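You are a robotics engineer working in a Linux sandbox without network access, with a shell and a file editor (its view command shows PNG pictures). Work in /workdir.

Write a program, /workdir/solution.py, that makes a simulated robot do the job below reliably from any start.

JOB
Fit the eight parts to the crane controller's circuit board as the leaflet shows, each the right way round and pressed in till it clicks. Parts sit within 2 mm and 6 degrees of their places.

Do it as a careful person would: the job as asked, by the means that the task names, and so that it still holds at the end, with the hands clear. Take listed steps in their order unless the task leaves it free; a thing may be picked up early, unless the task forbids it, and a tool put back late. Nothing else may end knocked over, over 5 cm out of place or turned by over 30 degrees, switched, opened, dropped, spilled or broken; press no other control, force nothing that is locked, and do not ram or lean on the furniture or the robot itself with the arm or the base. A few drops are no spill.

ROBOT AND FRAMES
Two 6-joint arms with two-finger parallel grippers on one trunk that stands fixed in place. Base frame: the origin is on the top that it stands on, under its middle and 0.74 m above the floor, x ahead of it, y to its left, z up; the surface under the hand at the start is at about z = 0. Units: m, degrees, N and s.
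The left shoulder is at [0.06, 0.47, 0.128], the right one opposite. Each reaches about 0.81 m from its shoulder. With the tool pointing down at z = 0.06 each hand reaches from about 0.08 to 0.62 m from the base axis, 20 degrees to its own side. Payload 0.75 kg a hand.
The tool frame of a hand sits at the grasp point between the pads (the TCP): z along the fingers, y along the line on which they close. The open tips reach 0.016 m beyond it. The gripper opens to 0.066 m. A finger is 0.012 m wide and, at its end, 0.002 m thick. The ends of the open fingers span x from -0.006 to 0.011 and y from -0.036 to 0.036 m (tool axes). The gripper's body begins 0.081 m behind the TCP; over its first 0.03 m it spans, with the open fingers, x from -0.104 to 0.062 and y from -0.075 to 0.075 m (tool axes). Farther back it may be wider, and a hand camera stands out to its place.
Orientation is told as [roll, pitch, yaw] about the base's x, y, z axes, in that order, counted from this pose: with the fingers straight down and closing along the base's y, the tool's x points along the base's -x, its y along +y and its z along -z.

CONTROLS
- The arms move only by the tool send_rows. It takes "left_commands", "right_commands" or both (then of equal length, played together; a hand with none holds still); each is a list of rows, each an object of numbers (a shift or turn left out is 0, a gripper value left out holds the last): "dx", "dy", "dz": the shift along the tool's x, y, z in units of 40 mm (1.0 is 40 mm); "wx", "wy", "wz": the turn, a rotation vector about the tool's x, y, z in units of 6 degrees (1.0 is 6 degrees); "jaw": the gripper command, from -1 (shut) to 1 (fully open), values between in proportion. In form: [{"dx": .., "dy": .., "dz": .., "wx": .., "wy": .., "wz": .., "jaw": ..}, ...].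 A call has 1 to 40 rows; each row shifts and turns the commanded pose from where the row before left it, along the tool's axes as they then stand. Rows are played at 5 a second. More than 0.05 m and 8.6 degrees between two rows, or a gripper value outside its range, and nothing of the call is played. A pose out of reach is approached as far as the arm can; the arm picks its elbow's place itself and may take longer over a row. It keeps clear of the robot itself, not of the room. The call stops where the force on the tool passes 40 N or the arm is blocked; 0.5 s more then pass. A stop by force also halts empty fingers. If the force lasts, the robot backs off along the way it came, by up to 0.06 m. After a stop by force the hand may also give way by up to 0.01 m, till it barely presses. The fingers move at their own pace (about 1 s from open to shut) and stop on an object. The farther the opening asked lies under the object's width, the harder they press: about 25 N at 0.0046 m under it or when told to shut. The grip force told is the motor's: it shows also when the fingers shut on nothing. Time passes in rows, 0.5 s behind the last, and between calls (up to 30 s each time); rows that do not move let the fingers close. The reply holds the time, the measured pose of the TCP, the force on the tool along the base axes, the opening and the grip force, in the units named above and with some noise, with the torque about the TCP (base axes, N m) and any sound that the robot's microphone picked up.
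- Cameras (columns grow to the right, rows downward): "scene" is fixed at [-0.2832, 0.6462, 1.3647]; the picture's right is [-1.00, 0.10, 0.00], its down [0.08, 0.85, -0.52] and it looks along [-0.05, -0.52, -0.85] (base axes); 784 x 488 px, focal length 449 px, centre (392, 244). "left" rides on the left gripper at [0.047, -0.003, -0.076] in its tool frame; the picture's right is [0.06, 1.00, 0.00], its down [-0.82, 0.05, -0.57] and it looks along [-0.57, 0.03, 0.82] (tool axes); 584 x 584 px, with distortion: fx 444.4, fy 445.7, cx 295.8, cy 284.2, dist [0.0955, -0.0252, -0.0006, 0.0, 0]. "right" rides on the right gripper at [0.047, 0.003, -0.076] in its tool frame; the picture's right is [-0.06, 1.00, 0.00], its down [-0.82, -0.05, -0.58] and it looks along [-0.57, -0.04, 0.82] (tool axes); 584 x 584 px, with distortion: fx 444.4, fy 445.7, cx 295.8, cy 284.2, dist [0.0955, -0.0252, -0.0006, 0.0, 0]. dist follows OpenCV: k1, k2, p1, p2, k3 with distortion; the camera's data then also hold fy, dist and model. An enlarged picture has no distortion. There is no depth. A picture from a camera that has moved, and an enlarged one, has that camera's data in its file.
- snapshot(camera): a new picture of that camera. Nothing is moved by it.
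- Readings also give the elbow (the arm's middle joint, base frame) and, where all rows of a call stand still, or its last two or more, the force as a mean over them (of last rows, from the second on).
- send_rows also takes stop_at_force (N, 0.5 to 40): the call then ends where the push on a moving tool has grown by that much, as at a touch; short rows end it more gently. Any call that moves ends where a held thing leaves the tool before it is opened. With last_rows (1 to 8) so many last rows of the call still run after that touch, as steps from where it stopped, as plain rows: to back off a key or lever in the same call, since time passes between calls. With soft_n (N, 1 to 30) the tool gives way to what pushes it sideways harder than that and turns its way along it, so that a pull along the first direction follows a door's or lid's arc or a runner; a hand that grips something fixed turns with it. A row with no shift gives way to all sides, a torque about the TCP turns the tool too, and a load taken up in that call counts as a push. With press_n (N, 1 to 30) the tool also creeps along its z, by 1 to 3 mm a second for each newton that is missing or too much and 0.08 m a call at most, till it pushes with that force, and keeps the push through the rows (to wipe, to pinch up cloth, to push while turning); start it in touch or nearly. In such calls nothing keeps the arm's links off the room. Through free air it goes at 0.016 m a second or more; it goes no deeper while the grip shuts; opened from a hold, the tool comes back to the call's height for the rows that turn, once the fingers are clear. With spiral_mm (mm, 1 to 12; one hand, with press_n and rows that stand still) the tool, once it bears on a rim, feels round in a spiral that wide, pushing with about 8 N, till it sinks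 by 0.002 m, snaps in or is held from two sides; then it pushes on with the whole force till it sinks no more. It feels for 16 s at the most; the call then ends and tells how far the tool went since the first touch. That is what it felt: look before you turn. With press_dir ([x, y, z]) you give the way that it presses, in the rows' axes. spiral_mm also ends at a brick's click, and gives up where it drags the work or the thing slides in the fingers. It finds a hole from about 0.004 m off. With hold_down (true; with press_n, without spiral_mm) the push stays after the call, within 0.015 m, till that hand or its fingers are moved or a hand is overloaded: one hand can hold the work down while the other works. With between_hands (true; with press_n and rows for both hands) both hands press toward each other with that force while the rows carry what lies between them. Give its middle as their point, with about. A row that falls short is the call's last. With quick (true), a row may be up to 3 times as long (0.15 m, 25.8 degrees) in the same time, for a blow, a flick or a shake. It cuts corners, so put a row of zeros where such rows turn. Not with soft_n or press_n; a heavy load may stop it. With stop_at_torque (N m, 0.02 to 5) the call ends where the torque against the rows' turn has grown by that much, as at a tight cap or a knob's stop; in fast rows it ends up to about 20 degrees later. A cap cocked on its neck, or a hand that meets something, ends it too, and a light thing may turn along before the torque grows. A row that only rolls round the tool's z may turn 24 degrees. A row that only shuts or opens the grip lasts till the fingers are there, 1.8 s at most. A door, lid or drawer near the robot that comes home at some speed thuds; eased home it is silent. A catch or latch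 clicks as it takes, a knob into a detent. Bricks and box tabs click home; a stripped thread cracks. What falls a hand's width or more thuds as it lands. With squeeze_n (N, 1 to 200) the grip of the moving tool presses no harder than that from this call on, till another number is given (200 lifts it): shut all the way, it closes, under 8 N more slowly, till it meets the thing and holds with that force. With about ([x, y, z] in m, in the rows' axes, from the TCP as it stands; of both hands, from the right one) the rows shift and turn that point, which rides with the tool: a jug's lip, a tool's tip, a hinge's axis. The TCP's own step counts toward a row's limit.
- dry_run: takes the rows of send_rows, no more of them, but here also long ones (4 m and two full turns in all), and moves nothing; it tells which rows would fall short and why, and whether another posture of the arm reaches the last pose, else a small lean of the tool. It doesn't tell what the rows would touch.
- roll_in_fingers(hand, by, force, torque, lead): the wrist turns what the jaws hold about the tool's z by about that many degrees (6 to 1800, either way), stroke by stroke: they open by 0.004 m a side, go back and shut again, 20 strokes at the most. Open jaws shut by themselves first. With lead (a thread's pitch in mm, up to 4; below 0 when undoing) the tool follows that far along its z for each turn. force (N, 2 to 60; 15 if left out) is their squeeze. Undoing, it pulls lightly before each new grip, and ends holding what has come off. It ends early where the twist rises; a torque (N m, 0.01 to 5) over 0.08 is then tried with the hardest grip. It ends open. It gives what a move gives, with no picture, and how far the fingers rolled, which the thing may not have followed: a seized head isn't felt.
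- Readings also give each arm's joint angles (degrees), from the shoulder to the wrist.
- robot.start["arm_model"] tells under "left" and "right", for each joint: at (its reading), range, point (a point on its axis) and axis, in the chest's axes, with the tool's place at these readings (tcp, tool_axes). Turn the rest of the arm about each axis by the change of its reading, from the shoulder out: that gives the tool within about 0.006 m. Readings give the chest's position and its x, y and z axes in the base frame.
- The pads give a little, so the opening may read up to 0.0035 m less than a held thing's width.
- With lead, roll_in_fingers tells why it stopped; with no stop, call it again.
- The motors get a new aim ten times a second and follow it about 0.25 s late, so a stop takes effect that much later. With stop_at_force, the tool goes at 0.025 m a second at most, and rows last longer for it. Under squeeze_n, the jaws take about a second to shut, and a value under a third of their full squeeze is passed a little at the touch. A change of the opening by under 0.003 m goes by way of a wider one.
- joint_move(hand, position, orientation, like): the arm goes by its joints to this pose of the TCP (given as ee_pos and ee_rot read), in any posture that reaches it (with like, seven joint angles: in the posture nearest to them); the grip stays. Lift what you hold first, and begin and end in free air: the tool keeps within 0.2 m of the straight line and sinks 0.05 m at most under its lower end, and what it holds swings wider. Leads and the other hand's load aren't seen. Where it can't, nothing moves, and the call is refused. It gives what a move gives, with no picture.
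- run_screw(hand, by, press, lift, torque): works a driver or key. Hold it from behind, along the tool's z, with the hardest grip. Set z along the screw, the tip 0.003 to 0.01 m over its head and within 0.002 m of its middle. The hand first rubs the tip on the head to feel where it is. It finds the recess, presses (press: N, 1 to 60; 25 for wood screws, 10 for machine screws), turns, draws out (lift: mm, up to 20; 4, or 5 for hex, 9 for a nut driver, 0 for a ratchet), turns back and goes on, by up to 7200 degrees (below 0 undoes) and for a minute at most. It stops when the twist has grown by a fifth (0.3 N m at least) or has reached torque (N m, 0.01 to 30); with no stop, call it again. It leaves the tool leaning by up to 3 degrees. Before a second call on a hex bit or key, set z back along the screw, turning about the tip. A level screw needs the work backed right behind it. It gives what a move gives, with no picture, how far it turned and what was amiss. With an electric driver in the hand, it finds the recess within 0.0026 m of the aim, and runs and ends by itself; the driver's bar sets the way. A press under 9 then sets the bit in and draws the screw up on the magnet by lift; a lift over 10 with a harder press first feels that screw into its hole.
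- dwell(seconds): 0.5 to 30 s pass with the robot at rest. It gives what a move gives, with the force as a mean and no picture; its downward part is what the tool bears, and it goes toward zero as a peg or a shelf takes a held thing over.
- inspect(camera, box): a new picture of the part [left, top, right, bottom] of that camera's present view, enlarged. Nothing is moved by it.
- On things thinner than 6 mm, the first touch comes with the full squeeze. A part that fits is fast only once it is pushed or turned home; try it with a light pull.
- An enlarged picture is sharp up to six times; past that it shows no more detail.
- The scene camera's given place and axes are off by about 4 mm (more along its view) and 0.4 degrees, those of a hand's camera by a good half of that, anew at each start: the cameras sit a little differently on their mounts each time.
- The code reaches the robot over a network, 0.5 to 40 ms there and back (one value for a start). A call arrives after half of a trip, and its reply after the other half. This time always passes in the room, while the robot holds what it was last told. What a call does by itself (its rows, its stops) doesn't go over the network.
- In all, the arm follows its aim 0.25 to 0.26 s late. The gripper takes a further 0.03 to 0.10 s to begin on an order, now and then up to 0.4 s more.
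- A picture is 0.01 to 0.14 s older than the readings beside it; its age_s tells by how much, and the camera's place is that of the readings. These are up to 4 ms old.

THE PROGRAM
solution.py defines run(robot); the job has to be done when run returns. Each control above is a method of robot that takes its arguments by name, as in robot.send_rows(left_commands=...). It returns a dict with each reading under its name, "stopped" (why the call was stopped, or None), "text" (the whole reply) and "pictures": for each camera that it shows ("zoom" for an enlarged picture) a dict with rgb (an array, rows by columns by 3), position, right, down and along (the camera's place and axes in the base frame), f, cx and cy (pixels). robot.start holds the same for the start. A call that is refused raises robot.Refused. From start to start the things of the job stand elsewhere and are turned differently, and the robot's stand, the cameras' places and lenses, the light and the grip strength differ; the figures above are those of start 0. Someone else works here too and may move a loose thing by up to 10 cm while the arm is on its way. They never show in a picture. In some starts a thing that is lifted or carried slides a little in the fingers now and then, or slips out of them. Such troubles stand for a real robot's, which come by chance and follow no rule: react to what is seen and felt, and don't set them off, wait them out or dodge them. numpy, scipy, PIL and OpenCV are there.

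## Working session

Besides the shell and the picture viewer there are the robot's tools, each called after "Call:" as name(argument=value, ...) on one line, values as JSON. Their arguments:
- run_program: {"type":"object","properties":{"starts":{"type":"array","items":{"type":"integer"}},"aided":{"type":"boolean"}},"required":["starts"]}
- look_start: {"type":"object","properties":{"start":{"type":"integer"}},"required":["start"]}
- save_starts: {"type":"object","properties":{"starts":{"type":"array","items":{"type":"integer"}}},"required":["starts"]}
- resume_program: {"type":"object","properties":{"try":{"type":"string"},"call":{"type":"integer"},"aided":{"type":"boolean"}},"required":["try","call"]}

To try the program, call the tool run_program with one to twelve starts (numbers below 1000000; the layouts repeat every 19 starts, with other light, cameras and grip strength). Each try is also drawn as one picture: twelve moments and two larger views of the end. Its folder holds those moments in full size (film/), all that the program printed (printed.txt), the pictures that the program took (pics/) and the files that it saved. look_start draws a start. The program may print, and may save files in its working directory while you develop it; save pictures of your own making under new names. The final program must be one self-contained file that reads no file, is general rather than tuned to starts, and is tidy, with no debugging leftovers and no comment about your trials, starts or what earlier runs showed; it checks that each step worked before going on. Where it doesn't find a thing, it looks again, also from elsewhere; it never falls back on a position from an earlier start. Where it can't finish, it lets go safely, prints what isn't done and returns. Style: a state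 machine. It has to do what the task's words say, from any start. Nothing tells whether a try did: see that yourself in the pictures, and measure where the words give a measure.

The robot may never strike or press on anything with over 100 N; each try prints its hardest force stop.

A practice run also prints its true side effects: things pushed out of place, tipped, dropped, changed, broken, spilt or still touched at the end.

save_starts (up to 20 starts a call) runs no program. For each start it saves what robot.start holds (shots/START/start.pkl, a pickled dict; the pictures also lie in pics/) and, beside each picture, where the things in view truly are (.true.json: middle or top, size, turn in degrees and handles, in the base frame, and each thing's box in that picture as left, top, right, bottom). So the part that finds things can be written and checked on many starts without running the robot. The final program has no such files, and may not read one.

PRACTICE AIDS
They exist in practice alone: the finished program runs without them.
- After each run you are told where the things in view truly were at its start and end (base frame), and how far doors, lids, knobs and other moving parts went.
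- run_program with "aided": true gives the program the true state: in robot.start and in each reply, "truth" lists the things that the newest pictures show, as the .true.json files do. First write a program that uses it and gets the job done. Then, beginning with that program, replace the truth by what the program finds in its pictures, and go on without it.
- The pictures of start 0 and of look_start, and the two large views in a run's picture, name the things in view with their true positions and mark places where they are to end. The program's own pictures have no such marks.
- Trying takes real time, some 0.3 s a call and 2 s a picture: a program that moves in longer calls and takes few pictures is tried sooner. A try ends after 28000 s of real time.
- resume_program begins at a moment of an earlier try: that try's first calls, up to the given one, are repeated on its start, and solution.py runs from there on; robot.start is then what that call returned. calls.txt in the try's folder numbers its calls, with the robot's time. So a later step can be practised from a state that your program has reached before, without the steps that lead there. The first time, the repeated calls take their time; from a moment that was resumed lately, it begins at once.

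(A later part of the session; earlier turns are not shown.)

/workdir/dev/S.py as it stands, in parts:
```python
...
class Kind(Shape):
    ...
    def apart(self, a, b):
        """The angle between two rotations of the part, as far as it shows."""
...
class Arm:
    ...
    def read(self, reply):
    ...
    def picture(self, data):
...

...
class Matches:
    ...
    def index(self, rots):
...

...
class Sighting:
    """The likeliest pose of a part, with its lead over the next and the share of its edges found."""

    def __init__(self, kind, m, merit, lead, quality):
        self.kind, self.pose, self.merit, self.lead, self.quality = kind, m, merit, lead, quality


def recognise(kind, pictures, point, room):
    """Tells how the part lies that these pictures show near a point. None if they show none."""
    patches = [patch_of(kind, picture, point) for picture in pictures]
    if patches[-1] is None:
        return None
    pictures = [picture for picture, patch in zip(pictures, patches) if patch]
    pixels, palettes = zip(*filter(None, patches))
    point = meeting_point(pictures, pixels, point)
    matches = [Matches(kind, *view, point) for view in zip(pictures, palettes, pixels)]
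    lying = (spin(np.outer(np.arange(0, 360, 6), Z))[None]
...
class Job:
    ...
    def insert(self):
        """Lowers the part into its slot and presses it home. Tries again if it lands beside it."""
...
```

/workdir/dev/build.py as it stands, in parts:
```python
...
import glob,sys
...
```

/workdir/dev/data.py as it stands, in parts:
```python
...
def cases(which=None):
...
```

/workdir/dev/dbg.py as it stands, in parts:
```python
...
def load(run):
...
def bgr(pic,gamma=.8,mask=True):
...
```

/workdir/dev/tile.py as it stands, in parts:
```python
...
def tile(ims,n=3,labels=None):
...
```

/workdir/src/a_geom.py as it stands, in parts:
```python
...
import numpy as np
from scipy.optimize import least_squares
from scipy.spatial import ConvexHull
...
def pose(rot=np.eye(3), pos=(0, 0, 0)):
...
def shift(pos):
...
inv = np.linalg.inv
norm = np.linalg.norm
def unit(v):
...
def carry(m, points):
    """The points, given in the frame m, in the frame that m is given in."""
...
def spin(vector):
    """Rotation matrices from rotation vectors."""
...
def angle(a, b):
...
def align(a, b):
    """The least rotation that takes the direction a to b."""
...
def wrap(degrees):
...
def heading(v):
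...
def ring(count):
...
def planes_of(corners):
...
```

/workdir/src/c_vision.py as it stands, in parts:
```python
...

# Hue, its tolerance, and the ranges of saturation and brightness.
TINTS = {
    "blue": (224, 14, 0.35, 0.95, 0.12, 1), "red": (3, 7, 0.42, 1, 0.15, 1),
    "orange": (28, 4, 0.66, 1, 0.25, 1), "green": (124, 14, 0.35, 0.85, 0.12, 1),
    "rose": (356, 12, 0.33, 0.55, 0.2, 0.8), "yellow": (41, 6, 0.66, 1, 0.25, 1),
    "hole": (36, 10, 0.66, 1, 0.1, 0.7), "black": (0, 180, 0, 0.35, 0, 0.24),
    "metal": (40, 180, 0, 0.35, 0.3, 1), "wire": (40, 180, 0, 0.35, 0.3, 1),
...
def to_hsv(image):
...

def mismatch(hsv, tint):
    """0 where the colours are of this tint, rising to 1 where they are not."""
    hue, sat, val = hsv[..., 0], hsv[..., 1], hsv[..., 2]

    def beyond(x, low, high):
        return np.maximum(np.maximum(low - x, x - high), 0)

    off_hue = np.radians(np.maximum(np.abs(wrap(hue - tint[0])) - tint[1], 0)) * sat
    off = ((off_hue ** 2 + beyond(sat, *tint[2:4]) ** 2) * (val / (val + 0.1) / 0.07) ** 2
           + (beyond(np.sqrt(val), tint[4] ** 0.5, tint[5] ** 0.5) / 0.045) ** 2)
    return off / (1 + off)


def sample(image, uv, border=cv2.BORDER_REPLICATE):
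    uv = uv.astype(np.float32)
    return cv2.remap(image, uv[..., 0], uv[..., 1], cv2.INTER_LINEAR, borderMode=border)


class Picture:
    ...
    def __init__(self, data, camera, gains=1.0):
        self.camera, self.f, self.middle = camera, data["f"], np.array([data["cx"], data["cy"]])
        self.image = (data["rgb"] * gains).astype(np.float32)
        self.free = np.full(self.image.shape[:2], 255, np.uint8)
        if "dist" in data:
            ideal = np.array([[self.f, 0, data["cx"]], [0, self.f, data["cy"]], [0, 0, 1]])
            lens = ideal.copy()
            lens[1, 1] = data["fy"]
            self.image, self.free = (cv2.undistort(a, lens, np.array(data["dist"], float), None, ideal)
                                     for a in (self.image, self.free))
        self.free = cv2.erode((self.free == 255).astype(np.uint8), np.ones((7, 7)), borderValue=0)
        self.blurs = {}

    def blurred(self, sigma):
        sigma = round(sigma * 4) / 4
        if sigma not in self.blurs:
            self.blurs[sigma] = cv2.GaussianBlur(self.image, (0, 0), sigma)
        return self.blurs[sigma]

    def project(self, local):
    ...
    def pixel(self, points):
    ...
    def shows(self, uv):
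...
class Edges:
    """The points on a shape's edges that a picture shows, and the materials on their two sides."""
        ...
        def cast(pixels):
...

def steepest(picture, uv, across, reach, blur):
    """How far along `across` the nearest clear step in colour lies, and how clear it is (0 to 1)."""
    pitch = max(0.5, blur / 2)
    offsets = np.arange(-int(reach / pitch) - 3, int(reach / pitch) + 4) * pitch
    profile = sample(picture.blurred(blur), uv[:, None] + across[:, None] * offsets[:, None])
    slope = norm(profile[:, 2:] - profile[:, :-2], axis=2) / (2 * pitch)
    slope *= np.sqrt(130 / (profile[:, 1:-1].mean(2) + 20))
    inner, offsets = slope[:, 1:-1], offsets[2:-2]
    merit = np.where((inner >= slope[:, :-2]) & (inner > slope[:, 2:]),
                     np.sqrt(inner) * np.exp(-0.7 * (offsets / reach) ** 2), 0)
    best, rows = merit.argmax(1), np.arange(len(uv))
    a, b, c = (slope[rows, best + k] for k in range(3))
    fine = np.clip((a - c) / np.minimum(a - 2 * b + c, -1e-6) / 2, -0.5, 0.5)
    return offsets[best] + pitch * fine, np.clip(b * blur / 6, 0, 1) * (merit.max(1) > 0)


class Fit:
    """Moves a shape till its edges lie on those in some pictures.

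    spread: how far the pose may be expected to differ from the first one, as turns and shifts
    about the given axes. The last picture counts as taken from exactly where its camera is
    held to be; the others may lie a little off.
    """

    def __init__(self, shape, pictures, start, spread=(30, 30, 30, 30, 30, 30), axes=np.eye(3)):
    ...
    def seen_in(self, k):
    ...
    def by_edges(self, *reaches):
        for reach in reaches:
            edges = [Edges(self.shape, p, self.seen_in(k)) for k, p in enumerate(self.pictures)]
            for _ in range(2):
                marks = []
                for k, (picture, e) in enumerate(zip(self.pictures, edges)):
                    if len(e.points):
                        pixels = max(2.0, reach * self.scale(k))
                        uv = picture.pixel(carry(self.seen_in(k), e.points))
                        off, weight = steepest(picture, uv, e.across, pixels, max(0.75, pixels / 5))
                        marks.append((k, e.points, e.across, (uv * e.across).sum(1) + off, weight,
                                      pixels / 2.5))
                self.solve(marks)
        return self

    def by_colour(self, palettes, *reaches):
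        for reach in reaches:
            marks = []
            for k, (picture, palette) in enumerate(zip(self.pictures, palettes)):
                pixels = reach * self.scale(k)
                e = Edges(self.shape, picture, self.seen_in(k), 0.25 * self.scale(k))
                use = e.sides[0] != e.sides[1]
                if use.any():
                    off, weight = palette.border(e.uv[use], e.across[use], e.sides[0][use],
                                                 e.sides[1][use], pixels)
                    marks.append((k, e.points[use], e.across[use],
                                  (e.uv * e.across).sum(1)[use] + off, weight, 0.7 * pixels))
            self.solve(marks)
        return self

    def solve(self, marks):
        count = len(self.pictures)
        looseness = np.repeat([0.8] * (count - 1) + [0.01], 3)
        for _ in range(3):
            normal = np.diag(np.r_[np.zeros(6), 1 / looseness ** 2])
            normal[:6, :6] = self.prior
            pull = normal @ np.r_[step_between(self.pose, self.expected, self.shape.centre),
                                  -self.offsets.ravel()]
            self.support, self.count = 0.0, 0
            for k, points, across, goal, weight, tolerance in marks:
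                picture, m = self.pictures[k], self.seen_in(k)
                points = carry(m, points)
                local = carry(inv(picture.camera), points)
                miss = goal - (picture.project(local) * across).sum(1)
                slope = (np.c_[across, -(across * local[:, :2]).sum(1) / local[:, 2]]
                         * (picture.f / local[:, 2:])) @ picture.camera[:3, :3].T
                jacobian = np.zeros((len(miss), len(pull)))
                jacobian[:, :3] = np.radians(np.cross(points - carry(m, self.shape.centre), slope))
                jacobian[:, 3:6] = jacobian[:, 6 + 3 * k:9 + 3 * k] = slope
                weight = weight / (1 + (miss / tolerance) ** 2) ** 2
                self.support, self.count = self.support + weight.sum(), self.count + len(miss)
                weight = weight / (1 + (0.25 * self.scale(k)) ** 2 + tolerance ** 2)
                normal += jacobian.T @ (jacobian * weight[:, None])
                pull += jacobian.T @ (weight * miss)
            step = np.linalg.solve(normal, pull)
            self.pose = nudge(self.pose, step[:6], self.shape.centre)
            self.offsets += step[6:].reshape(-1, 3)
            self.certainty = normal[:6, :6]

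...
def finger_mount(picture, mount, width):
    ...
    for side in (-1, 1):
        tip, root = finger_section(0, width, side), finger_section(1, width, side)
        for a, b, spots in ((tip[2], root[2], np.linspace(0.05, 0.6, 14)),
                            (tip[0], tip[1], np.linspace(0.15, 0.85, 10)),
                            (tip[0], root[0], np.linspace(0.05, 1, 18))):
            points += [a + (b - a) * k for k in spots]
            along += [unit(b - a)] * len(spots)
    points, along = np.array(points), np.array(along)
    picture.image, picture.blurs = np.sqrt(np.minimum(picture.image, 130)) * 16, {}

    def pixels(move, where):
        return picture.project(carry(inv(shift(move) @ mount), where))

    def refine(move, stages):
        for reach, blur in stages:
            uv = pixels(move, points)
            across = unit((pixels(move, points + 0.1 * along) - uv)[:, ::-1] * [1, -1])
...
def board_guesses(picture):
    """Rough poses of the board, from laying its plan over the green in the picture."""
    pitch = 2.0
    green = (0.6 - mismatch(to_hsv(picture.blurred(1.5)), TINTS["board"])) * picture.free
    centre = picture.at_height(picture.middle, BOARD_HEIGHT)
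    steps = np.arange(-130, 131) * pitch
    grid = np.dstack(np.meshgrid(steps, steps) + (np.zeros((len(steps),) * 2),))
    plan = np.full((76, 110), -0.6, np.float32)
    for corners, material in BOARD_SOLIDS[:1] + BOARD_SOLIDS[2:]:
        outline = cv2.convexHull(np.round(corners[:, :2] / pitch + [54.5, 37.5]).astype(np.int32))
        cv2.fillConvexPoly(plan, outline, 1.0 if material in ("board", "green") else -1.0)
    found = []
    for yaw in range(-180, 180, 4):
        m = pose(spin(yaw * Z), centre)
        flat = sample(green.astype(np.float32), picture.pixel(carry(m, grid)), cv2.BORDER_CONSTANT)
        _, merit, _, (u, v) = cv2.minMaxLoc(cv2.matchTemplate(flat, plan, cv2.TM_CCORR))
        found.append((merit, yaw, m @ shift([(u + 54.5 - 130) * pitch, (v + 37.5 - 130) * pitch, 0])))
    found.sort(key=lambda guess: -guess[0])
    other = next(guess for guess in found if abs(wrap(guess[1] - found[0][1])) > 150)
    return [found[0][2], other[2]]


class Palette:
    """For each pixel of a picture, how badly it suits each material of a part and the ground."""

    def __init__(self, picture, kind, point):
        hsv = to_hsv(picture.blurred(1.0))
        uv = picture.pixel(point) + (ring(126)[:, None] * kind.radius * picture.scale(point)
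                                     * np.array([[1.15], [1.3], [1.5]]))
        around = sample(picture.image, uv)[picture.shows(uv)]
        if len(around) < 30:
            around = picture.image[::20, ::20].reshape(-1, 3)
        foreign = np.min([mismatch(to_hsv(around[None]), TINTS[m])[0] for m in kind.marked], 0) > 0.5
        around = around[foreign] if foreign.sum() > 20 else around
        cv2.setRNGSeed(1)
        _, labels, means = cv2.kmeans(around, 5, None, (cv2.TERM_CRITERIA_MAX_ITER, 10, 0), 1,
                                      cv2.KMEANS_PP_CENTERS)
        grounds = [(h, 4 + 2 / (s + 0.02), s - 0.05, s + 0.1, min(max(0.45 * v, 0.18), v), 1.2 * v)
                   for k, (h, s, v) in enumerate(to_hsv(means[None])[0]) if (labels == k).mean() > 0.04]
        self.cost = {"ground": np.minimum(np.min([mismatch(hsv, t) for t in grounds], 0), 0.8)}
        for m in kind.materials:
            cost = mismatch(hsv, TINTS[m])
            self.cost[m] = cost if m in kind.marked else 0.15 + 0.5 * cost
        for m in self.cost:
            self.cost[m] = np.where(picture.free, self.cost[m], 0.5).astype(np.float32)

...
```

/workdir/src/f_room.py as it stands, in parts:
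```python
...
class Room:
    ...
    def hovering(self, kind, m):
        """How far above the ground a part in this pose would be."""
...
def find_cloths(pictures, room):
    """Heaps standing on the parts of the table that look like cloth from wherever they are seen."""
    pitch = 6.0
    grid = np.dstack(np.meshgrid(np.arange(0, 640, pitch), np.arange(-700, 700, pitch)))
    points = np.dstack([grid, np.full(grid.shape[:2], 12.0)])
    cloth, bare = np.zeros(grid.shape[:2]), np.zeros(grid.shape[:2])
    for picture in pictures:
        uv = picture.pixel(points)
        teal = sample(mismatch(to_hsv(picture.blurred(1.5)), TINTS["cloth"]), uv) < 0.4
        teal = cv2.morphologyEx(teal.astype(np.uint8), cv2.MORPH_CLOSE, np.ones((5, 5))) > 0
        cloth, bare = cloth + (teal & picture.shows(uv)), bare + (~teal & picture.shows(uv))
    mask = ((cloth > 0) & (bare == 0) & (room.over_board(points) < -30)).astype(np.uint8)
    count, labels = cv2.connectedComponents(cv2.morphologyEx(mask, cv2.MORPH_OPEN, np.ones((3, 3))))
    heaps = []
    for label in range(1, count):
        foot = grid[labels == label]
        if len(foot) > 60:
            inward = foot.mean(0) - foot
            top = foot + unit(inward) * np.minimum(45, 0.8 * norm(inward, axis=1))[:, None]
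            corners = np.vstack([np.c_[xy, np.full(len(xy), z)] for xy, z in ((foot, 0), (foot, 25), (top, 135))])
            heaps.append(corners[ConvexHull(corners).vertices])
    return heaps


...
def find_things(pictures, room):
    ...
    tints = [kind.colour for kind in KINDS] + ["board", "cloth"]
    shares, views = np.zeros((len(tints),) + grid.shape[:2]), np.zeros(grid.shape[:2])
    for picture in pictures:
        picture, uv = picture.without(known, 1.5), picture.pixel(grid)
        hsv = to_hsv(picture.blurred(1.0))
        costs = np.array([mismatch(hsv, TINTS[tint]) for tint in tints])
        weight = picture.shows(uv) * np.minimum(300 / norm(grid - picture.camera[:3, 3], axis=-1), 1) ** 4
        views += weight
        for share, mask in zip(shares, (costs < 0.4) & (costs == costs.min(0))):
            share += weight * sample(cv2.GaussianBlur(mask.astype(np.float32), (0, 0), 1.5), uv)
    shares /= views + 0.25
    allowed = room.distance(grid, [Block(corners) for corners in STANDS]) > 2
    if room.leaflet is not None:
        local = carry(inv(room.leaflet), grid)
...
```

View /tmp/o.png

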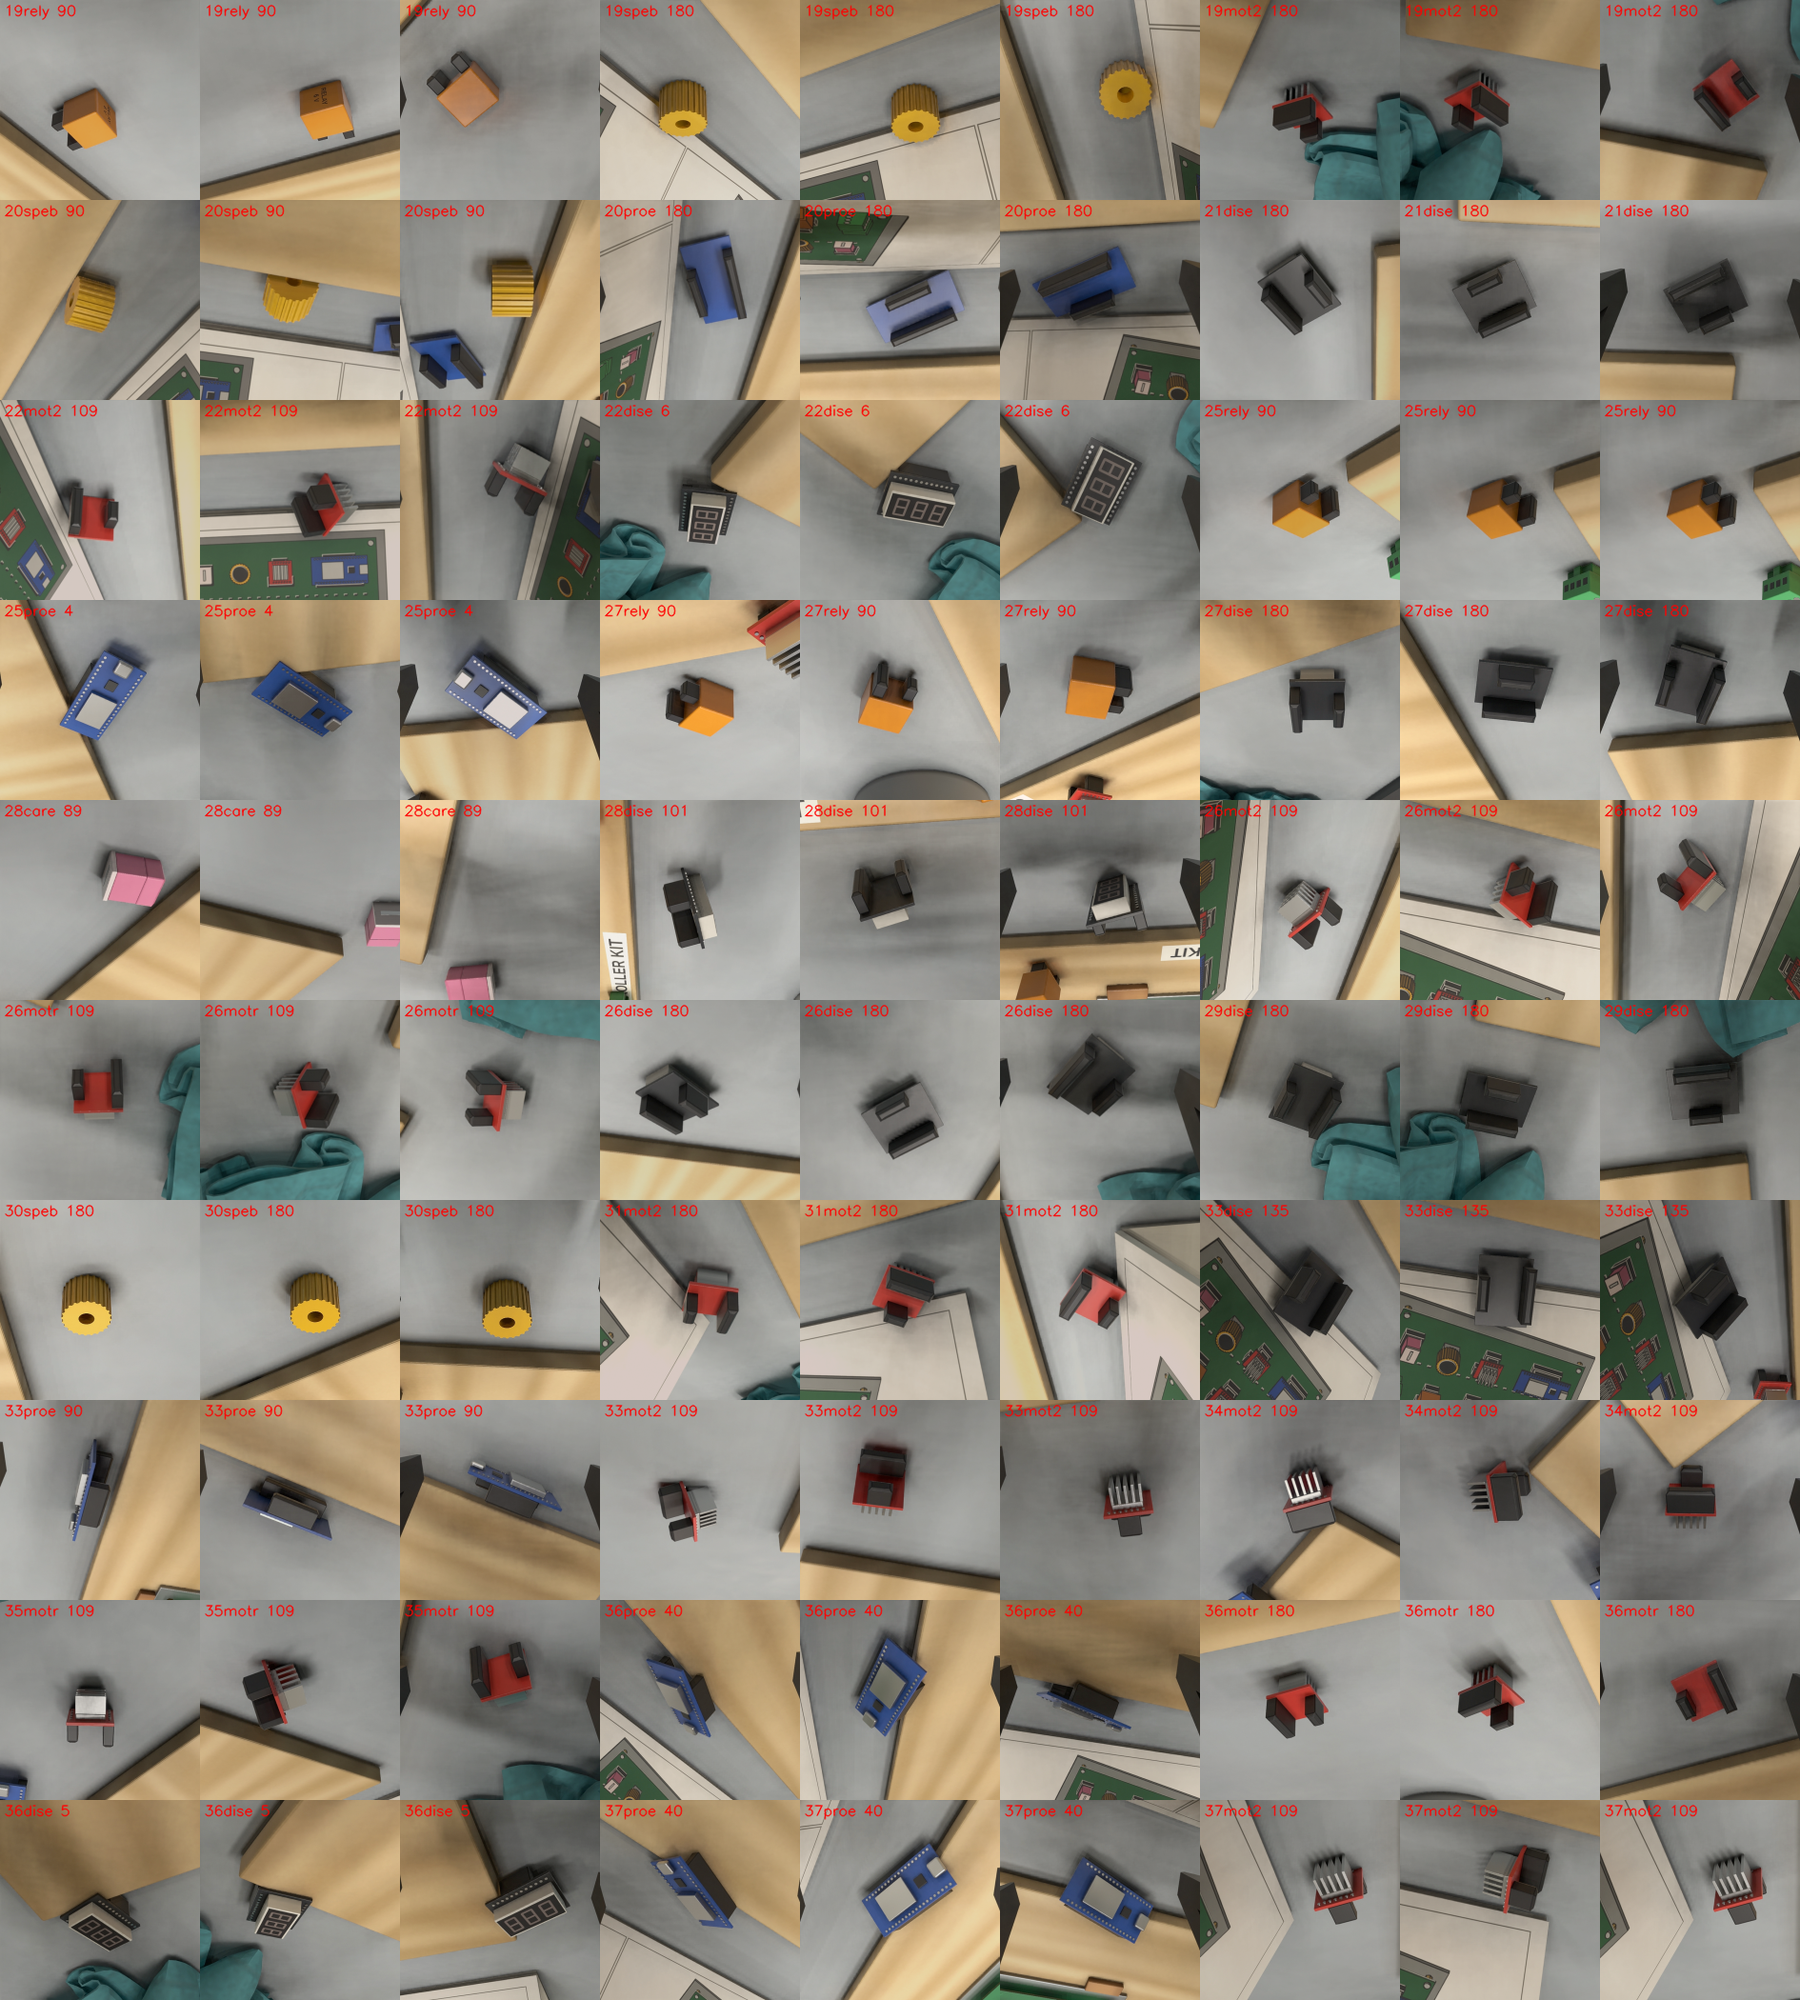

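```bash
cd /workdir; cp -r src /tmp/src_old; python - <<'E'
s=open('src/c_vision.py').read()
a=s.index('def mismatch'); b=s.index('def sample')
s=s[:a]+'''def strangeness(hsv, tint):
    """0 where the colours are of this tint, rising ever more slowly as they differ from it."""
    hue, sat, val = hsv[..., 0], hsv[..., 1], hsv[..., 2]

    def beyond(x, low, high):
        return np.maximum(np.maximum(low - x, x - high), 0)

    off_hue = np.radians(np.maximum(np.abs(wrap(hue - tint[0])) - tint[1], 0)) * sat
    return np.log1p((off_hue ** 2 + beyond(sat, *tint[2:4]) ** 2) * (val / (val + 0.1) / 0.07) ** 2
                    + (beyond(np.sqrt(val), tint[4] ** 0.5, tint[5] ** 0.5) / 0.045) ** 2)


'''+s[b:]
s=s.replace('''        self.blurs = {}

    def blurred(self, sigma):
        sigma = round(sigma * 4) / 4
        if sigma not in self.blurs:
            self.blurs[sigma] = cv2.GaussianBlur(self.image, (0, 0), sigma)
        return self.blurs[sigma]
''','''        self.maps = {}

    def blurred(self, sigma):
        sigma = round(sigma * 4) / 4
        if sigma not in self.maps:
            self.maps[sigma] = cv2.GaussianBlur(self.image, (0, 0), sigma)
        return self.maps[sigma]

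    def unlike(self, material):
        """For each pixel, how strange its colour would be on this material."""
        if material not in self.maps:
            self.maps[material] = strangeness(to_hsv(self.blurred(1.0)), TINTS[material])
        return self.maps[material]
''')
s=s.replace("picture.image, picture.blurs =","picture.image, picture.maps =")
a=s.index('def steepest'); b=s.index('class Fit')
s=s[:a]+'''def steepest(picture, uv, across, reach, blur, sides=None):
    """How far along `across` the nearest clear step in colour lies, and how clear it is (0 to 1).

    With `sides`, a step counts only as far as it leads from the one material to the other.
    """
    pitch = max(0.5, blur / 2)
    offsets = np.arange(-int(reach / pitch) - 4, int(reach / pitch) + 5) * pitch
    spots = uv[:, None] + across[:, None] * offsets[:, None]
    profile = sample(picture.blurred(blur), spots)
    slope = norm(profile[:, 4:-2] - profile[:, 2:-4], axis=2) / (2 * pitch)
    slope *= np.sqrt(130 / (profile[:, 3:-3].mean(2) + 20))
    inner, offsets = slope[:, 1:-1], offsets[4:-4]
    clear = np.clip(inner * blur / 6, 0, 1) * ((inner >= slope[:, :-2]) & (inner > slope[:, 2:]))
    if sides is not None:
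        strange, step = np.zeros((2,) + inner.shape)
        for material in TINTS.keys() & set(np.concatenate(sides)):
            unlike = sample(picture.unlike(material), spots)
            a, b = (1.0 * (side == material)[:, None] for side in sides)
            strange += a * unlike[:, :-8] + b * unlike[:, 8:]
            step += (a - b) * (unlike[:, 8:] - unlike[:, :-8])
        clear *= np.exp(-strange / PAR.strange) * (0.5 + 0.5 * np.tanh(PAR.step * step + 0.3))
    merit = clear * inner ** 0.25 * np.exp(-0.7 * (offsets / reach) ** 2)
    best, rows = merit.argmax(1), np.arange(len(uv))
    a, b, c = (slope[rows, best + k] for k in range(3))
    fine = np.clip((a - c) / np.minimum(a - 2 * b + c, -1e-6) / 2, -0.5, 0.5)
    return offsets[best] + pitch * fine, clear[rows, best]


'''+s[b:]
s=s.replace("off, weight = steepest(picture, uv, e.across, pixels, max(0.75, pixels / 5))","off, weight = steepest(picture, uv, e.across, pixels, max(0.75, pixels / 5), e.sides)")
a=s.index('    def by_colour'); b=s.index('    def solve(self, marks)')
s=s[:a]+s[b:]
s=s.replace('(0.6 - mismatch(to_hsv(picture.blurred(1.5)), TINTS["board"]))','(np.exp(-picture.unlike("board")) - 0.4)')
s=s[:s.index('\n\nclass Palette')]
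s=s.replace("# Hue, its tolerance","class PAR: strange, step, area, pol, ori, bias, blur, keep = 5.0, 1.0, 1.0, 1.0, 1.0, 0.4, 0.7, 10  #DBG\n# Hue, its tolerance")
open('src/c_vision.py','w').write(s)
s=open('src/f_room.py').read()
s=s.replace('sample(mismatch(to_hsv(picture.blurred(1.5)), TINTS["cloth"]), uv) < 0.4','sample(picture.unlike("cloth"), uv) < 0.5')
s=s.replace('''        hsv = to_hsv(picture.blurred(1.0))
        costs = np.array([mismatch(hsv, TINTS[tint]) for tint in tints])
''','''        costs = np.array([picture.unlike(tint) for tint in tints])
''').replace("(costs < 0.4) & (costs == costs.min(0))","(costs < 0.5) & (costs == costs.min(0))")
open('src/f_room.py','w').write(s)
s=open('src/a_geom.py').read()
s=s.replace("from scipy.optimize","from scipy.fft import irfft2, rfft2\nfrom scipy.optimize")
open('src/a_geom.py','w').write(s)
E
cat > src/e_parts.py <<'E'


# ---------------------------------------------------------------- telling how a part lies

def traits(colours, signs, areas, seen=1.0):
    """Maps of half the size by which a picture and a drawing are compared.

    They hold the direction of the edges in `colours`, the way each of `signs` rises, and `areas`.
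    """
    def slopes(image):
        return [cv2.Sobel(image.astype(np.float32), -1, *order, scale=1 / 8) for order in ((1, 0), (0, 1))]

    x, y = slopes(colours)
    xx, xy, yy = (x * x).sum(2), (x * y).sum(2), (y * y).sum(2)
    maps = [PAR.ori * m / (xx + yy + 0.002) for m in (xx - yy, 2 * xy)]
    for sign, area in zip(signs, areas):
        x, y = slopes(sign)
        maps += [PAR.pol * m / np.sqrt(x * x + y * y + 0.06) for m in (x, y)] + [PAR.area * 0.3 * area]
    return np.array([cv2.GaussianBlur((m * seen).astype(np.float32), (0, 0), 2 * PAR.blur)[::2, ::2] for m in maps])


def drawn_traits(kind, eye, rays):
    _, solid, normal = kind.cast(eye, rays.reshape(-1, 3))
    material = kind.material[solid].reshape(rays.shape[:2])
    masks = [material == m for m in kind.marked]
    colours = np.dstack([0.1 * normal.reshape(rays.shape), 0.1 * (material == "ground")] + masks)
    return traits(colours, masks, masks)


def seen_traits(kind, picture, uv):
    blurred = picture.blurred(max(0.75, 0.4 * norm(uv[0, 1] - uv[0, 0])))
    unlike = [sample(picture.unlike(m), uv) for m in kind.marked]
    return traits(np.sqrt(sample(blurred, uv) / 40), [-u for u in unlike],
                  [np.maximum(1 - u, -1.5) for u in unlike], picture.shows(uv))


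def square(count, pitch, depth):
    steps = (np.arange(count) - count / 2) * pitch
    return np.dstack(np.meshgrid(steps, steps) + (np.full((count, count), depth),))


class Drawings:
    """Drawings of a part, ready to be slid over a picture's traits of twice their size."""

    def __init__(self, maps):
        self.cells, self.size = maps.shape[-1], (2 * maps.shape[-1],) * 2
        self.spectra = np.conj(rfft2(maps, self.size)).transpose(2, 3, 0, 1).copy()
        self.weights = PAR.bias * np.square(maps).sum((1, 2, 3))[:, None, None]

    def merits(self, maps):
        """For each drawing, its merit at each shift; the middle one is no shift."""
        product = (self.spectra @ rfft2(maps).transpose(1, 2, 0)[..., None])[..., 0].transpose(2, 0, 1)
        return irfft2(product, self.size)[:, :self.cells + 1, :self.cells + 1] - self.weights


class Outlines:
    """How a kind of part looks from all round, and the ways it can lie."""

    FAR, CELLS = 160.0, 32

    def __init__(self, kind, count=360):
        k = np.arange(count) + 0.5
        z, around = 1 - 2 * k / count, k * np.pi * (3 - 5 ** 0.5)
        self.sights = np.c_[np.sqrt(1 - z * z) * np.cos(around), np.sqrt(1 - z * z) * np.sin(around), z]
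        self.rots = np.array([align(sight, Z) for sight in self.sights])
        self.cell = 2.2 * kind.radius / self.CELLS
        rays = square(2 * self.CELLS, self.cell / 2, self.FAR)
        self.drawings = Drawings(np.array([drawn_traits(kind, kind.centre - sight * self.FAR, rays @ rot)
                                           for sight, rot in zip(self.sights, self.rots)]))
        self.rests = []
        for down in planes_of(kind.hull)[:, :3]:
            rot = align(down, -Z)
            rocked = spin(np.c_[ring(8), np.zeros(8)] * 3) @ rot
            heights = -((kind.hull - kind.weight) @ np.r_[rocked[:, 2], rot[2:]].T).min(0)
            if heights[:-1].min() > heights[-1] and all(
                    kind.apart(align(other[2], Z), align(-down, Z)) > 5 for other in self.rests):
                self.rests.append(rot)


def outlines_of(kind):
    kind.outlines = kind.outlines or Outlines(kind)
    return kind.outlines


class Matches:
    """How well each outline of a part, at each roll, suits one picture near a point, and where."""

    def __init__(self, kind, picture, point):
        self.outlines = outlines = outlines_of(kind)
        self.eye, cells = picture.camera[:3, 3], outlines.CELLS
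        far = norm(point - self.eye)
        self.frame = align(picture.camera[:3, 2], point - self.eye) @ picture.camera[:3, :3]
        self.frames = self.frame @ spin(np.outer(np.arange(0, 360, 10), Z))
        grid = square(4 * cells, outlines.cell / 2, far)
        moves = square(cells + 2, outlines.cell, far)[1:, 1:].reshape(-1, 3)
        merits, rays = [], []
        for frame in self.frames:
            found = outlines.drawings.merits(seen_traits(kind, picture, picture.pixel(self.eye + grid @ frame.T)))
            found = found.reshape(len(found), -1)
            merits.append(found.max(1))
            rays.append(unit(moves[found.argmax(1)] @ frame.T))
        self.merits, self.rays = np.array(merits), np.array(rays)

    def rotations(self):
        return (self.frames[:, None] @ self.outlines.rots).reshape(-1, 3, 3)

    def at(self, rots):
        """The merits of these rotations of the part, and the rays to where its centre would be."""
        local = self.frame.T @ rots
        sight = (local[:, 2] @ self.outlines.sights.T).argmax(1)
        roll = local @ np.swapaxes(self.outlines.rots[sight], 1, 2)
        roll = np.degrees(np.arctan2(roll[:, 1, 0] - roll[:, 0, 1], roll[:, 0, 0] + roll[:, 1, 1]))
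        roll = np.round(roll / 10).astype(int) % len(self.frames)
        return self.merits[roll, sight], self.rays[roll, sight]


def guesses(kind, matches, rots, near, count):
    """The poses, well apart, among these rotations that all the pictures favour."""
    merits, rays = zip(*(m.at(rots) for m in matches))
    across = np.eye(3) - np.array(rays)[..., None] * np.array(rays)[..., None, :]
    eyes = np.array([m.eye for m in matches])[:, None, :, None]
    centres = np.linalg.solve(across.sum(0) + 0.01 * np.eye(3), (across @ eyes).sum(0) + 0.01 * near[:, None])
    misses = norm((across @ (centres - eyes))[..., 0], axis=-1)
    merits = (np.array(merits) - 0.3 * np.max(merits) * (1 - np.exp(-(misses / 5) ** 2))).sum(0)
    found = []
    for k in np.argsort(-merits)[:1500]:
        if len(found) < count and all(kind.apart(rots[k], other[:3, :3]) > 24 for other in found):
            found.append(pose(rots[k], centres[k, :, 0] - rots[k] @ kind.centre))
    return found


def likeness(kind, picture, m):
    """How well a pose explains a picture: edges found and looked for (mm), and area of wrong colour."""
    centre = carry(m, kind.centre)
    scale, pitch = picture.scale(centre), kind.radius / 26
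    uv = square(56, pitch, 0)[..., :2] * scale + picture.pixel(centre)
    hit = kind.cast(carry(inv(m), picture.camera[:3, 3]), picture.rays(uv.reshape(-1, 2)) @ m[:3, :3])[1]
    material = np.where(picture.shows(uv), kind.material[hit].reshape(uv.shape[:2]), "ground")
    unlike = np.concatenate([sample(picture.unlike(name), uv)[material == name] for name in kind.materials])
    edges = Edges(kind, picture, m, 0.25 * scale)
    if not len(edges.points):
        return np.zeros(6)
    off, weight = steepest(picture, edges.uv, edges.across, max(2, 0.6 * scale), max(0.75, 0.12 * scale), edges.sides)
    found = weight * np.exp(-(off / max(0.8, 0.3 * scale)) ** 2)
    sure = (edges.sides[0] != edges.sides[1]) & np.isin(edges.sides, kind.marked).any(0)
    return np.array([found[sure].sum(), sure.sum(), found[~sure].sum(), (~sure).sum(),
                     np.minimum(unlike, 3).sum() * pitch ** 2, len(unlike) * pitch ** 2])


WEIGHTS = np.array([2.0, -0.5, 2.0, -0.3, -0.1, 0.1])


class Sighting:
    """The likeliest pose of a part, with its lead over the next and the share of its edges found."""

    def __init__(self, kind, m, merit, lead, quality):
        self.kind, self.pose, self.merit, self.lead, self.quality = kind, m, merit, lead, quality


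def recognise(kind, pictures, point, room):
    """Tells how the part lies that these pictures show near a point."""
    matches = [Matches(kind, picture, point) for picture in pictures]
    lying = (spin(np.outer(np.arange(0, 360, 5), Z))[None]
             @ np.array(outlines_of(kind).rests)[:, None]).reshape(-1, 3, 3)
    tried = []

    def attempt(start, tilt):
        fit = Fit(kind, pictures, start, (tilt, tilt, 30, 8, 8, 8)).by_edges(3, 2, 1.2, 0.6)
        signs = np.mean([likeness(kind, picture, fit.seen_in(k)) for k, picture in enumerate(pictures)], 0)
        adrift = 8 * max(abs(room.hovering(kind, fit.pose)) - 5, 0)
        tried.append((signs @ WEIGHTS - adrift - 4 * (tilt > 1), fit.pose, signs[0] / max(signs[1], 30), tilt))
        DEBUG.tried.append((tried[-1], signs, adrift, start, fit))  #DBG

    for rots, count, tilt in ((lying, 5, 0.5), (matches[-1].rotations(), 6, 30)):
        for start in guesses(kind, matches, rots, point, count):
            attempt(start, tilt)
    _, m, _, tilt = max(tried, key=lambda t: t[0])
    if kind.twins == 1:
        attempt(m @ pose(spin(180 * Z)), tilt)
    merit, m, quality, _ = max(tried, key=lambda t: t[0])
    rival = max([t[0] for t in tried if kind.apart(t[1][:3, :3], m[:3, :3]) > 25], default=0)
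    return Sighting(kind, m, merit, merit - rival, quality)


def relocate(kind, picture, expected, spread, axes=np.eye(3)):
    pass
E
cat > dev/r1.py <<'E'
"""recognise over the data set: r1.py part nparts nviews [filter] [PAR settings]"""
import os; os.environ['OMP_NUM_THREADS']=os.environ['OPENBLAS_NUM_THREADS']='1'
import sys,time; sys.path.insert(0,'/workdir/dev')
from data import *
cv2.setNumThreads(1)
def errors(kind,m,true):
    c=carry(m,kind.centre)-np.array(true['centre'])*1000
    tilt=angle(m[:3,2],Z)-true['tilt']; yaw=wrap(heading(m[:3,0])-true['yaw'])
    if kind.twins==2: yaw=wrap(2*yaw)/2
    if kind.twins==0 or abs(m[2,0])>.9: yaw=0
    return norm(c),tilt,yaw
def right(kind,m,true):
    e=errors(kind,m,true); return e[0]<8 and abs(e[1])<8 and abs(e[2])<10
if __name__=='__main__':
    part,parts,nv=map(int,sys.argv[1:4]); filt=sys.argv[4] if len(sys.argv)>4 else 'True'
    for a in sys.argv[5:]: exec('PAR.'+a)
    out=[]
    for i,c in enumerate(cases([19+k for k in range(19) if k%parts==part])):
        kind=c['kind']; id=c['id']; tilt=c['true']['tilt']
        if not eval(filt) or len(c['pics'])<2: continue
        outlines_of(kind); dbg.tried.clear(); t=time.time()
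        s=recognise(kind,c['pics'][:nv],c['point'],c['room'])
        ok=right(kind,s.pose,c['true']); ranks=[j for j,x in enumerate(dbg.tried) if right(kind,x[0][1],c['true'])]
        print(id,'ok ' if ok else 'BAD','tilt',tilt,'err',np.round(errors(kind,s.pose,c['true']),1),'merit %.0f lead %.0f q %.2f'%(s.merit,s.lead,s.quality),ranks,'%.1fs'%(time.time()-t),flush=True)
        out.append(dict(id=id,pose=s.pose,ok=ok,tried=[(x[0],x[1],x[2],x[3],[x[4].seen_in(k) for k in range(len(x[4].pictures))],right(kind,x[0][1],c['true'])) for x in dbg.tried]))
    pickle.dump(out,open('/tmp/r1_%d.pkl'%part,'wb'))
E
python dev/build.py lib; timeout 500 python dev/r1.py 13 19 2
```

```text
32rely ok  tilt 0 err [ 3.9  0.1 -0.5] merit 162 lead 12 q 0.53 [0, 5, 9] 2.0s
32speb ok  tilt 0 err [0.9 0.3 0. ] merit 217 lead 124 q 0.74 [0, 5, 6, 7, 9, 10] 2.4s
32terg ok  tilt 0 err [ 2.8  0.2 -0.3] merit 199 lead 139 q 0.68 [0, 5] 2.3s
32care ok  tilt 0 err [ 3.3  0.2 -1.1] merit 228 lead 127 q 0.75 [0, 1, 5, 6, 9] 2.0s
32proe ok  tilt 0 err [3.1 0.1 0.1] merit 477 lead 241 q 0.66 [0, 5, 6, 7, 8, 9, 10] 2.4s
32dise ok  tilt 0 err [ 3.7  1.2 -0.1] merit 278 lead 28 q 0.50 [0, 5, 7] 2.2s
32mot2 ok  tilt 0 err [3.8 0.1 0.1] merit 385 lead 26 q 0.61 [0, 6] 2.9s
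32motr ok  tilt 0 err [ 3.1  0.1 -0.5] merit 401 lead 50 q 0.73 [0, 4, 5, 7] 2.8s
```

```bash
cd /workdir; (python dev/r1.py 0 2 2 > /tmp/a0.txt & python dev/r1.py 1 2 2 > /tmp/a1.txt; wait); cat /tmp/a0.txt /tmp/a1.txt > /tmp/a.txt; grep -c ok /tmp/a.txt; grep BAD /tmp/a.txt; echo; grep -v 'tilt 0 ' /tmp/a.txt | grep ok; echo; grep 'tilt 0 ' /tmp/a.txt | grep ok | sed 's/.*merit/& /' | awk '{for(i=1;i<=NF;i++) if($i=="lead" && $(i+1)<15) print}'
```

```text
137
19rely BAD tilt 90 err [9.4 0.4 0. ] merit 227 lead 51 q 0.68 [] 2.7s
19speb BAD tilt 180 err [ 8.  -0.1  0. ] merit 268 lead 171 q 0.78 [5, 10] 3.6s
19dise BAD tilt 0 err [8.1 3.3 0.9] merit 297 lead 28 q 0.54 [1] 2.6s
19motr BAD tilt 0 err [8.6 0.2 0.3] merit 297 lead 61 q 0.57 [] 3.7s
23terg BAD tilt 0 err [ 48.4 179.8   4.8] merit -51 lead 19 q 0.18 [] 2.1s
33terg BAD tilt 0 err [77.9  0.3 39.2] merit 294 lead 176 q 0.73 [] 3.8s
33dise BAD tilt 135 err [ 8.9 -0.4 -0.6] merit 240 lead 93 q 0.61 [] 3.6s
33proe BAD tilt 90 err [8.6 0.2 0.7] merit 331 lead 43 q 0.64 [] 3.5s
20dise BAD tilt 0 err [52.3 51.4 52.3] merit -33 lead 13 q 0.28 [] 2.5s
22dise BAD tilt 6 err [   3.2    0.4 -179.8] merit 218 lead 1 q 0.49 [0, 6, 9] 2.9s
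24care BAD tilt 0 err [8.5 0.2 0.3] merit 231 lead 151 q 0.76 [] 1.8s
28care BAD tilt 89 err [37.  -0.6  0. ] merit 77 lead 32 q 0.40 [] 1.7s
28speb BAD tilt 0 err [9.2 0.5 0. ] merit 222 lead 138 q 0.71 [] 2.1s
28mot2 BAD tilt 0 err [8.5 0.2 0.5] merit 259 lead 40 q 0.60 [5] 2.2s
36dise BAD tilt 5 err [  2.4  -0.1 179.7] merit 217 lead 7 q 0.47 [1, 5, 10, 11] 3.2s

19mot2 ok  tilt 180 err [ 7.8 -0.4 -0.7] merit 212 lead 118 q 0.60 [0, 5, 6] 3.5s
21dise ok  tilt 180 err [ 4.7 -0.7  0. ] merit 293 lead 98 q 0.69 [0, 5] 3.4s
25rely ok  tilt 90 err [ 4.4 -0.3  0. ] merit 232 lead 77 q 0.66 [0, 1, 2, 3, 5, 6, 7, 8, 10, 11] 2.0s
25proe ok  tilt 4 err [ 3.6 -0.1  0.6] merit 389 lead 247 q 0.60 [0, 5, 6, 7, 8, 9] 2.0s
27rely ok  tilt 90 err [4.8 0.3 0. ] merit 225 lead 79 q 0.64 [0, 1, 5, 6, 7, 9, 10, 11] 1.6s
27dise ok  tilt 180 err [ 5.1 -0.6  0.3] merit 318 lead 96 q 0.77 [0, 5] 2.8s
29dise ok  tilt 180 err [ 2.1 -0.4  0.9] merit 277 lead 94 q 0.53 [0, 5] 3.1s
31mot2 ok  tilt 180 err [ 3.4 -0.1 -0.2] merit 288 lead 175 q 0.71 [0, 5, 6, 10] 3.8s
33mot2 ok  tilt 109 err [ 5.3 -0.   0.6] merit 307 lead 120 q 0.66 [0, 5, 6, 7, 9] 3.4s
35motr ok  tilt 109 err [ 2.5 -0.   0. ] merit 289 lead 67 q 0.77 [0, 1, 5, 6, 7, 11] 3.5s
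37proe ok  tilt 40 err [ 6.2  1.1 -0.7] merit 402 lead 263 q 0.61 [5, 7, 8] 3.6s
37mot2 ok  tilt 109 err [ 2.3  2.7 -0.4] merit 277 lead 42 q 0.56 [0, 2, 3, 5, 7, 8, 10] 3.5s
20speb ok  tilt 90 err [ 4. -0.  0.] merit 182 lead 117 q 0.63 [0, 1, 2, 4, 5, 9] 3.6s
20proe ok  tilt 180 err [ 2.9 -0.7  0.1] merit 490 lead 187 q 0.74 [0, 6, 7, 9] 3.5s
22mot2 ok  tilt 109 err [5.7 0.3 0. ] merit 285 lead 137 q 0.68 [0, 1, 2, 3, 4, 5, 7, 9, 11] 2.5s
28dise ok  tilt 101 err [6.7 2.8 0. ] merit 277 lead 75 q 0.59 [0, 5, 7, 11] 2.0s
26mot2 ok  tilt 109 err [1.7 2.  0. ] merit 301 lead 62 q 0.58 [0, 1, 3, 5, 6, 7, 8, 10, 11] 1.9s
26motr ok  tilt 109 err [ 2.  -0.5  0. ] merit 291 lead 111 q 0.71 [0, 1, 2, 3, 4, 5, 6, 8, 9, 10, 11] 1.7s
26dise ok  tilt 180 err [ 2.  -0.3  0.1] merit 161 lead 62 q 0.52 [0, 5] 1.7s
30speb ok  tilt 180 err [ 4.4 -0.8  0. ] merit 248 lead 170 q 0.79 [0, 5, 6, 7, 8, 10] 2.6s
34mot2 ok  tilt 109 err [ 1.5 -0.2  0.4] merit 253 lead 87 q 0.70 [0, 2, 5] 3.6s
36proe ok  tilt 40 err [3.6 0.9 0.3] merit 352 lead 146 q 0.56 [5, 8] 4.0s
36motr ok  tilt 180 err [ 2.7 -0.4 -0.7] merit 245 lead 140 q 0.63 [0, 1, 5, 6, 7] 3.7s

29rely ok  tilt 0 err [4.6 0.2 0.9] merit  150 lead 4 q 0.63 [1, 5] 2.9s
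33rely ok  tilt 0 err [ 6.9  0.4 -0.2] merit  232 lead 5 q 0.79 [1, 6, 9] 3.3s
33motr ok  tilt 0 err [ 5.3  0.4 -0. ] merit  251 lead 14 q 0.54 [1, 6, 9] 3.7s
24dise ok  tilt 0 err [6.7 1.6 0.1] merit  257 lead 7 q 0.48 [0] 2.2s
32rely ok  tilt 0 err [ 3.9  0.1 -0.5] merit  162 lead 12 q 0.53 [0, 5, 9] 2.9s
```

```bash
cd /workdir; cat > dev/r2.py <<'E'
"""per-view fits from the recognised poses -> /tmp/views.pkl"""
import sys; sys.path.insert(0,'/workdir/dev')
from data import *
from r1 import errors
R={o['id']:o for k in (0,1) for o in pickle.load(open('/tmp/r1_%d.pkl'%k,'rb'))}
out={}
for c in cases():
    kind=c['kind']
    if c['id'] not in R: continue
    m=R[c['id']]['pose']; e=errors(kind,m,c['true'])
    if abs(e[2])>170: m=m@pose(spin(180*Z)); e=errors(kind,m,c['true'])
    if e[0]>12 or abs(e[1])>8: continue
    res=[]
    for k,p in enumerate(c['pics']):
        best=None
        for d in ([(0,0)] if k<2 else itertools.product((-3,0,3),repeat=2)):
            f=Fit(kind,[p],shift(p.camera[:3,:2]@d)@m,(3,3,3,5,5,5)).by_edges(3,2,1.2,.6,.4)
            s=likeness(kind,p,f.pose)@WEIGHTS
            if best is None or s>best[0]: best=(s,f)
        res.append((best[1].pose,best[1].quality,best[1].certainty))
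    out[c['id']]=res
pickle.dump(out,open('/tmp/views.pkl','wb'))
E
time python dev/r2.py
cat > dev/r3.py <<'E'
import sys; sys.path.insert(0,'/workdir/dev')
from data import *
from tile import tile
V=pickle.load(open('/tmp/views.pkl','rb')); ims=[];lab=[]
for c in cases(eval(sys.argv[2])):
    id=c['id']; kind=c['kind']
    if id in V and eval(sys.argv[1]):
        for p,(m,q,_) in zip(c['pics'],V[id]):
            u=p.pixel(carry(m,kind.centre)); r=1.05*kind.radius*p.scale(carry(m,kind.centre)); n=int(sys.argv[3]) if len(sys.argv)>3 else 470
            k=n/(2*r); im=cv2.warpAffine(dbg.bgr(p,.65,False),np.array([[k,0,n/2-k*u[0]],[0,k,n/2-k*u[1]]]),(n,n),flags=cv2.INTER_CUBIC)
            e=Edges(kind,p,m); off,w=steepest(p,e.uv,e.across,3,.75,e.sides)
            for v,o,x in zip(e.uv,off,w): cv2.circle(im,tuple(np.round(((v-u)*k+n/2)*16).astype(int)),20,(0,255,0) if x>.4 and abs(o)<1.3 else (0,0,255),-1,cv2.LINE_AA,4)
            ims.append(im); lab.append('%s %.2f'%(id,q))
cv2.imwrite('/tmp/o.png',tile(ims,1900//n,lab))
E
python dev/r3.py 'kind is DISPLAY' '[19,22,24,21]'
```

```text
real	2m6.300s
user	2m6.068s
sys	0m0.296s
```

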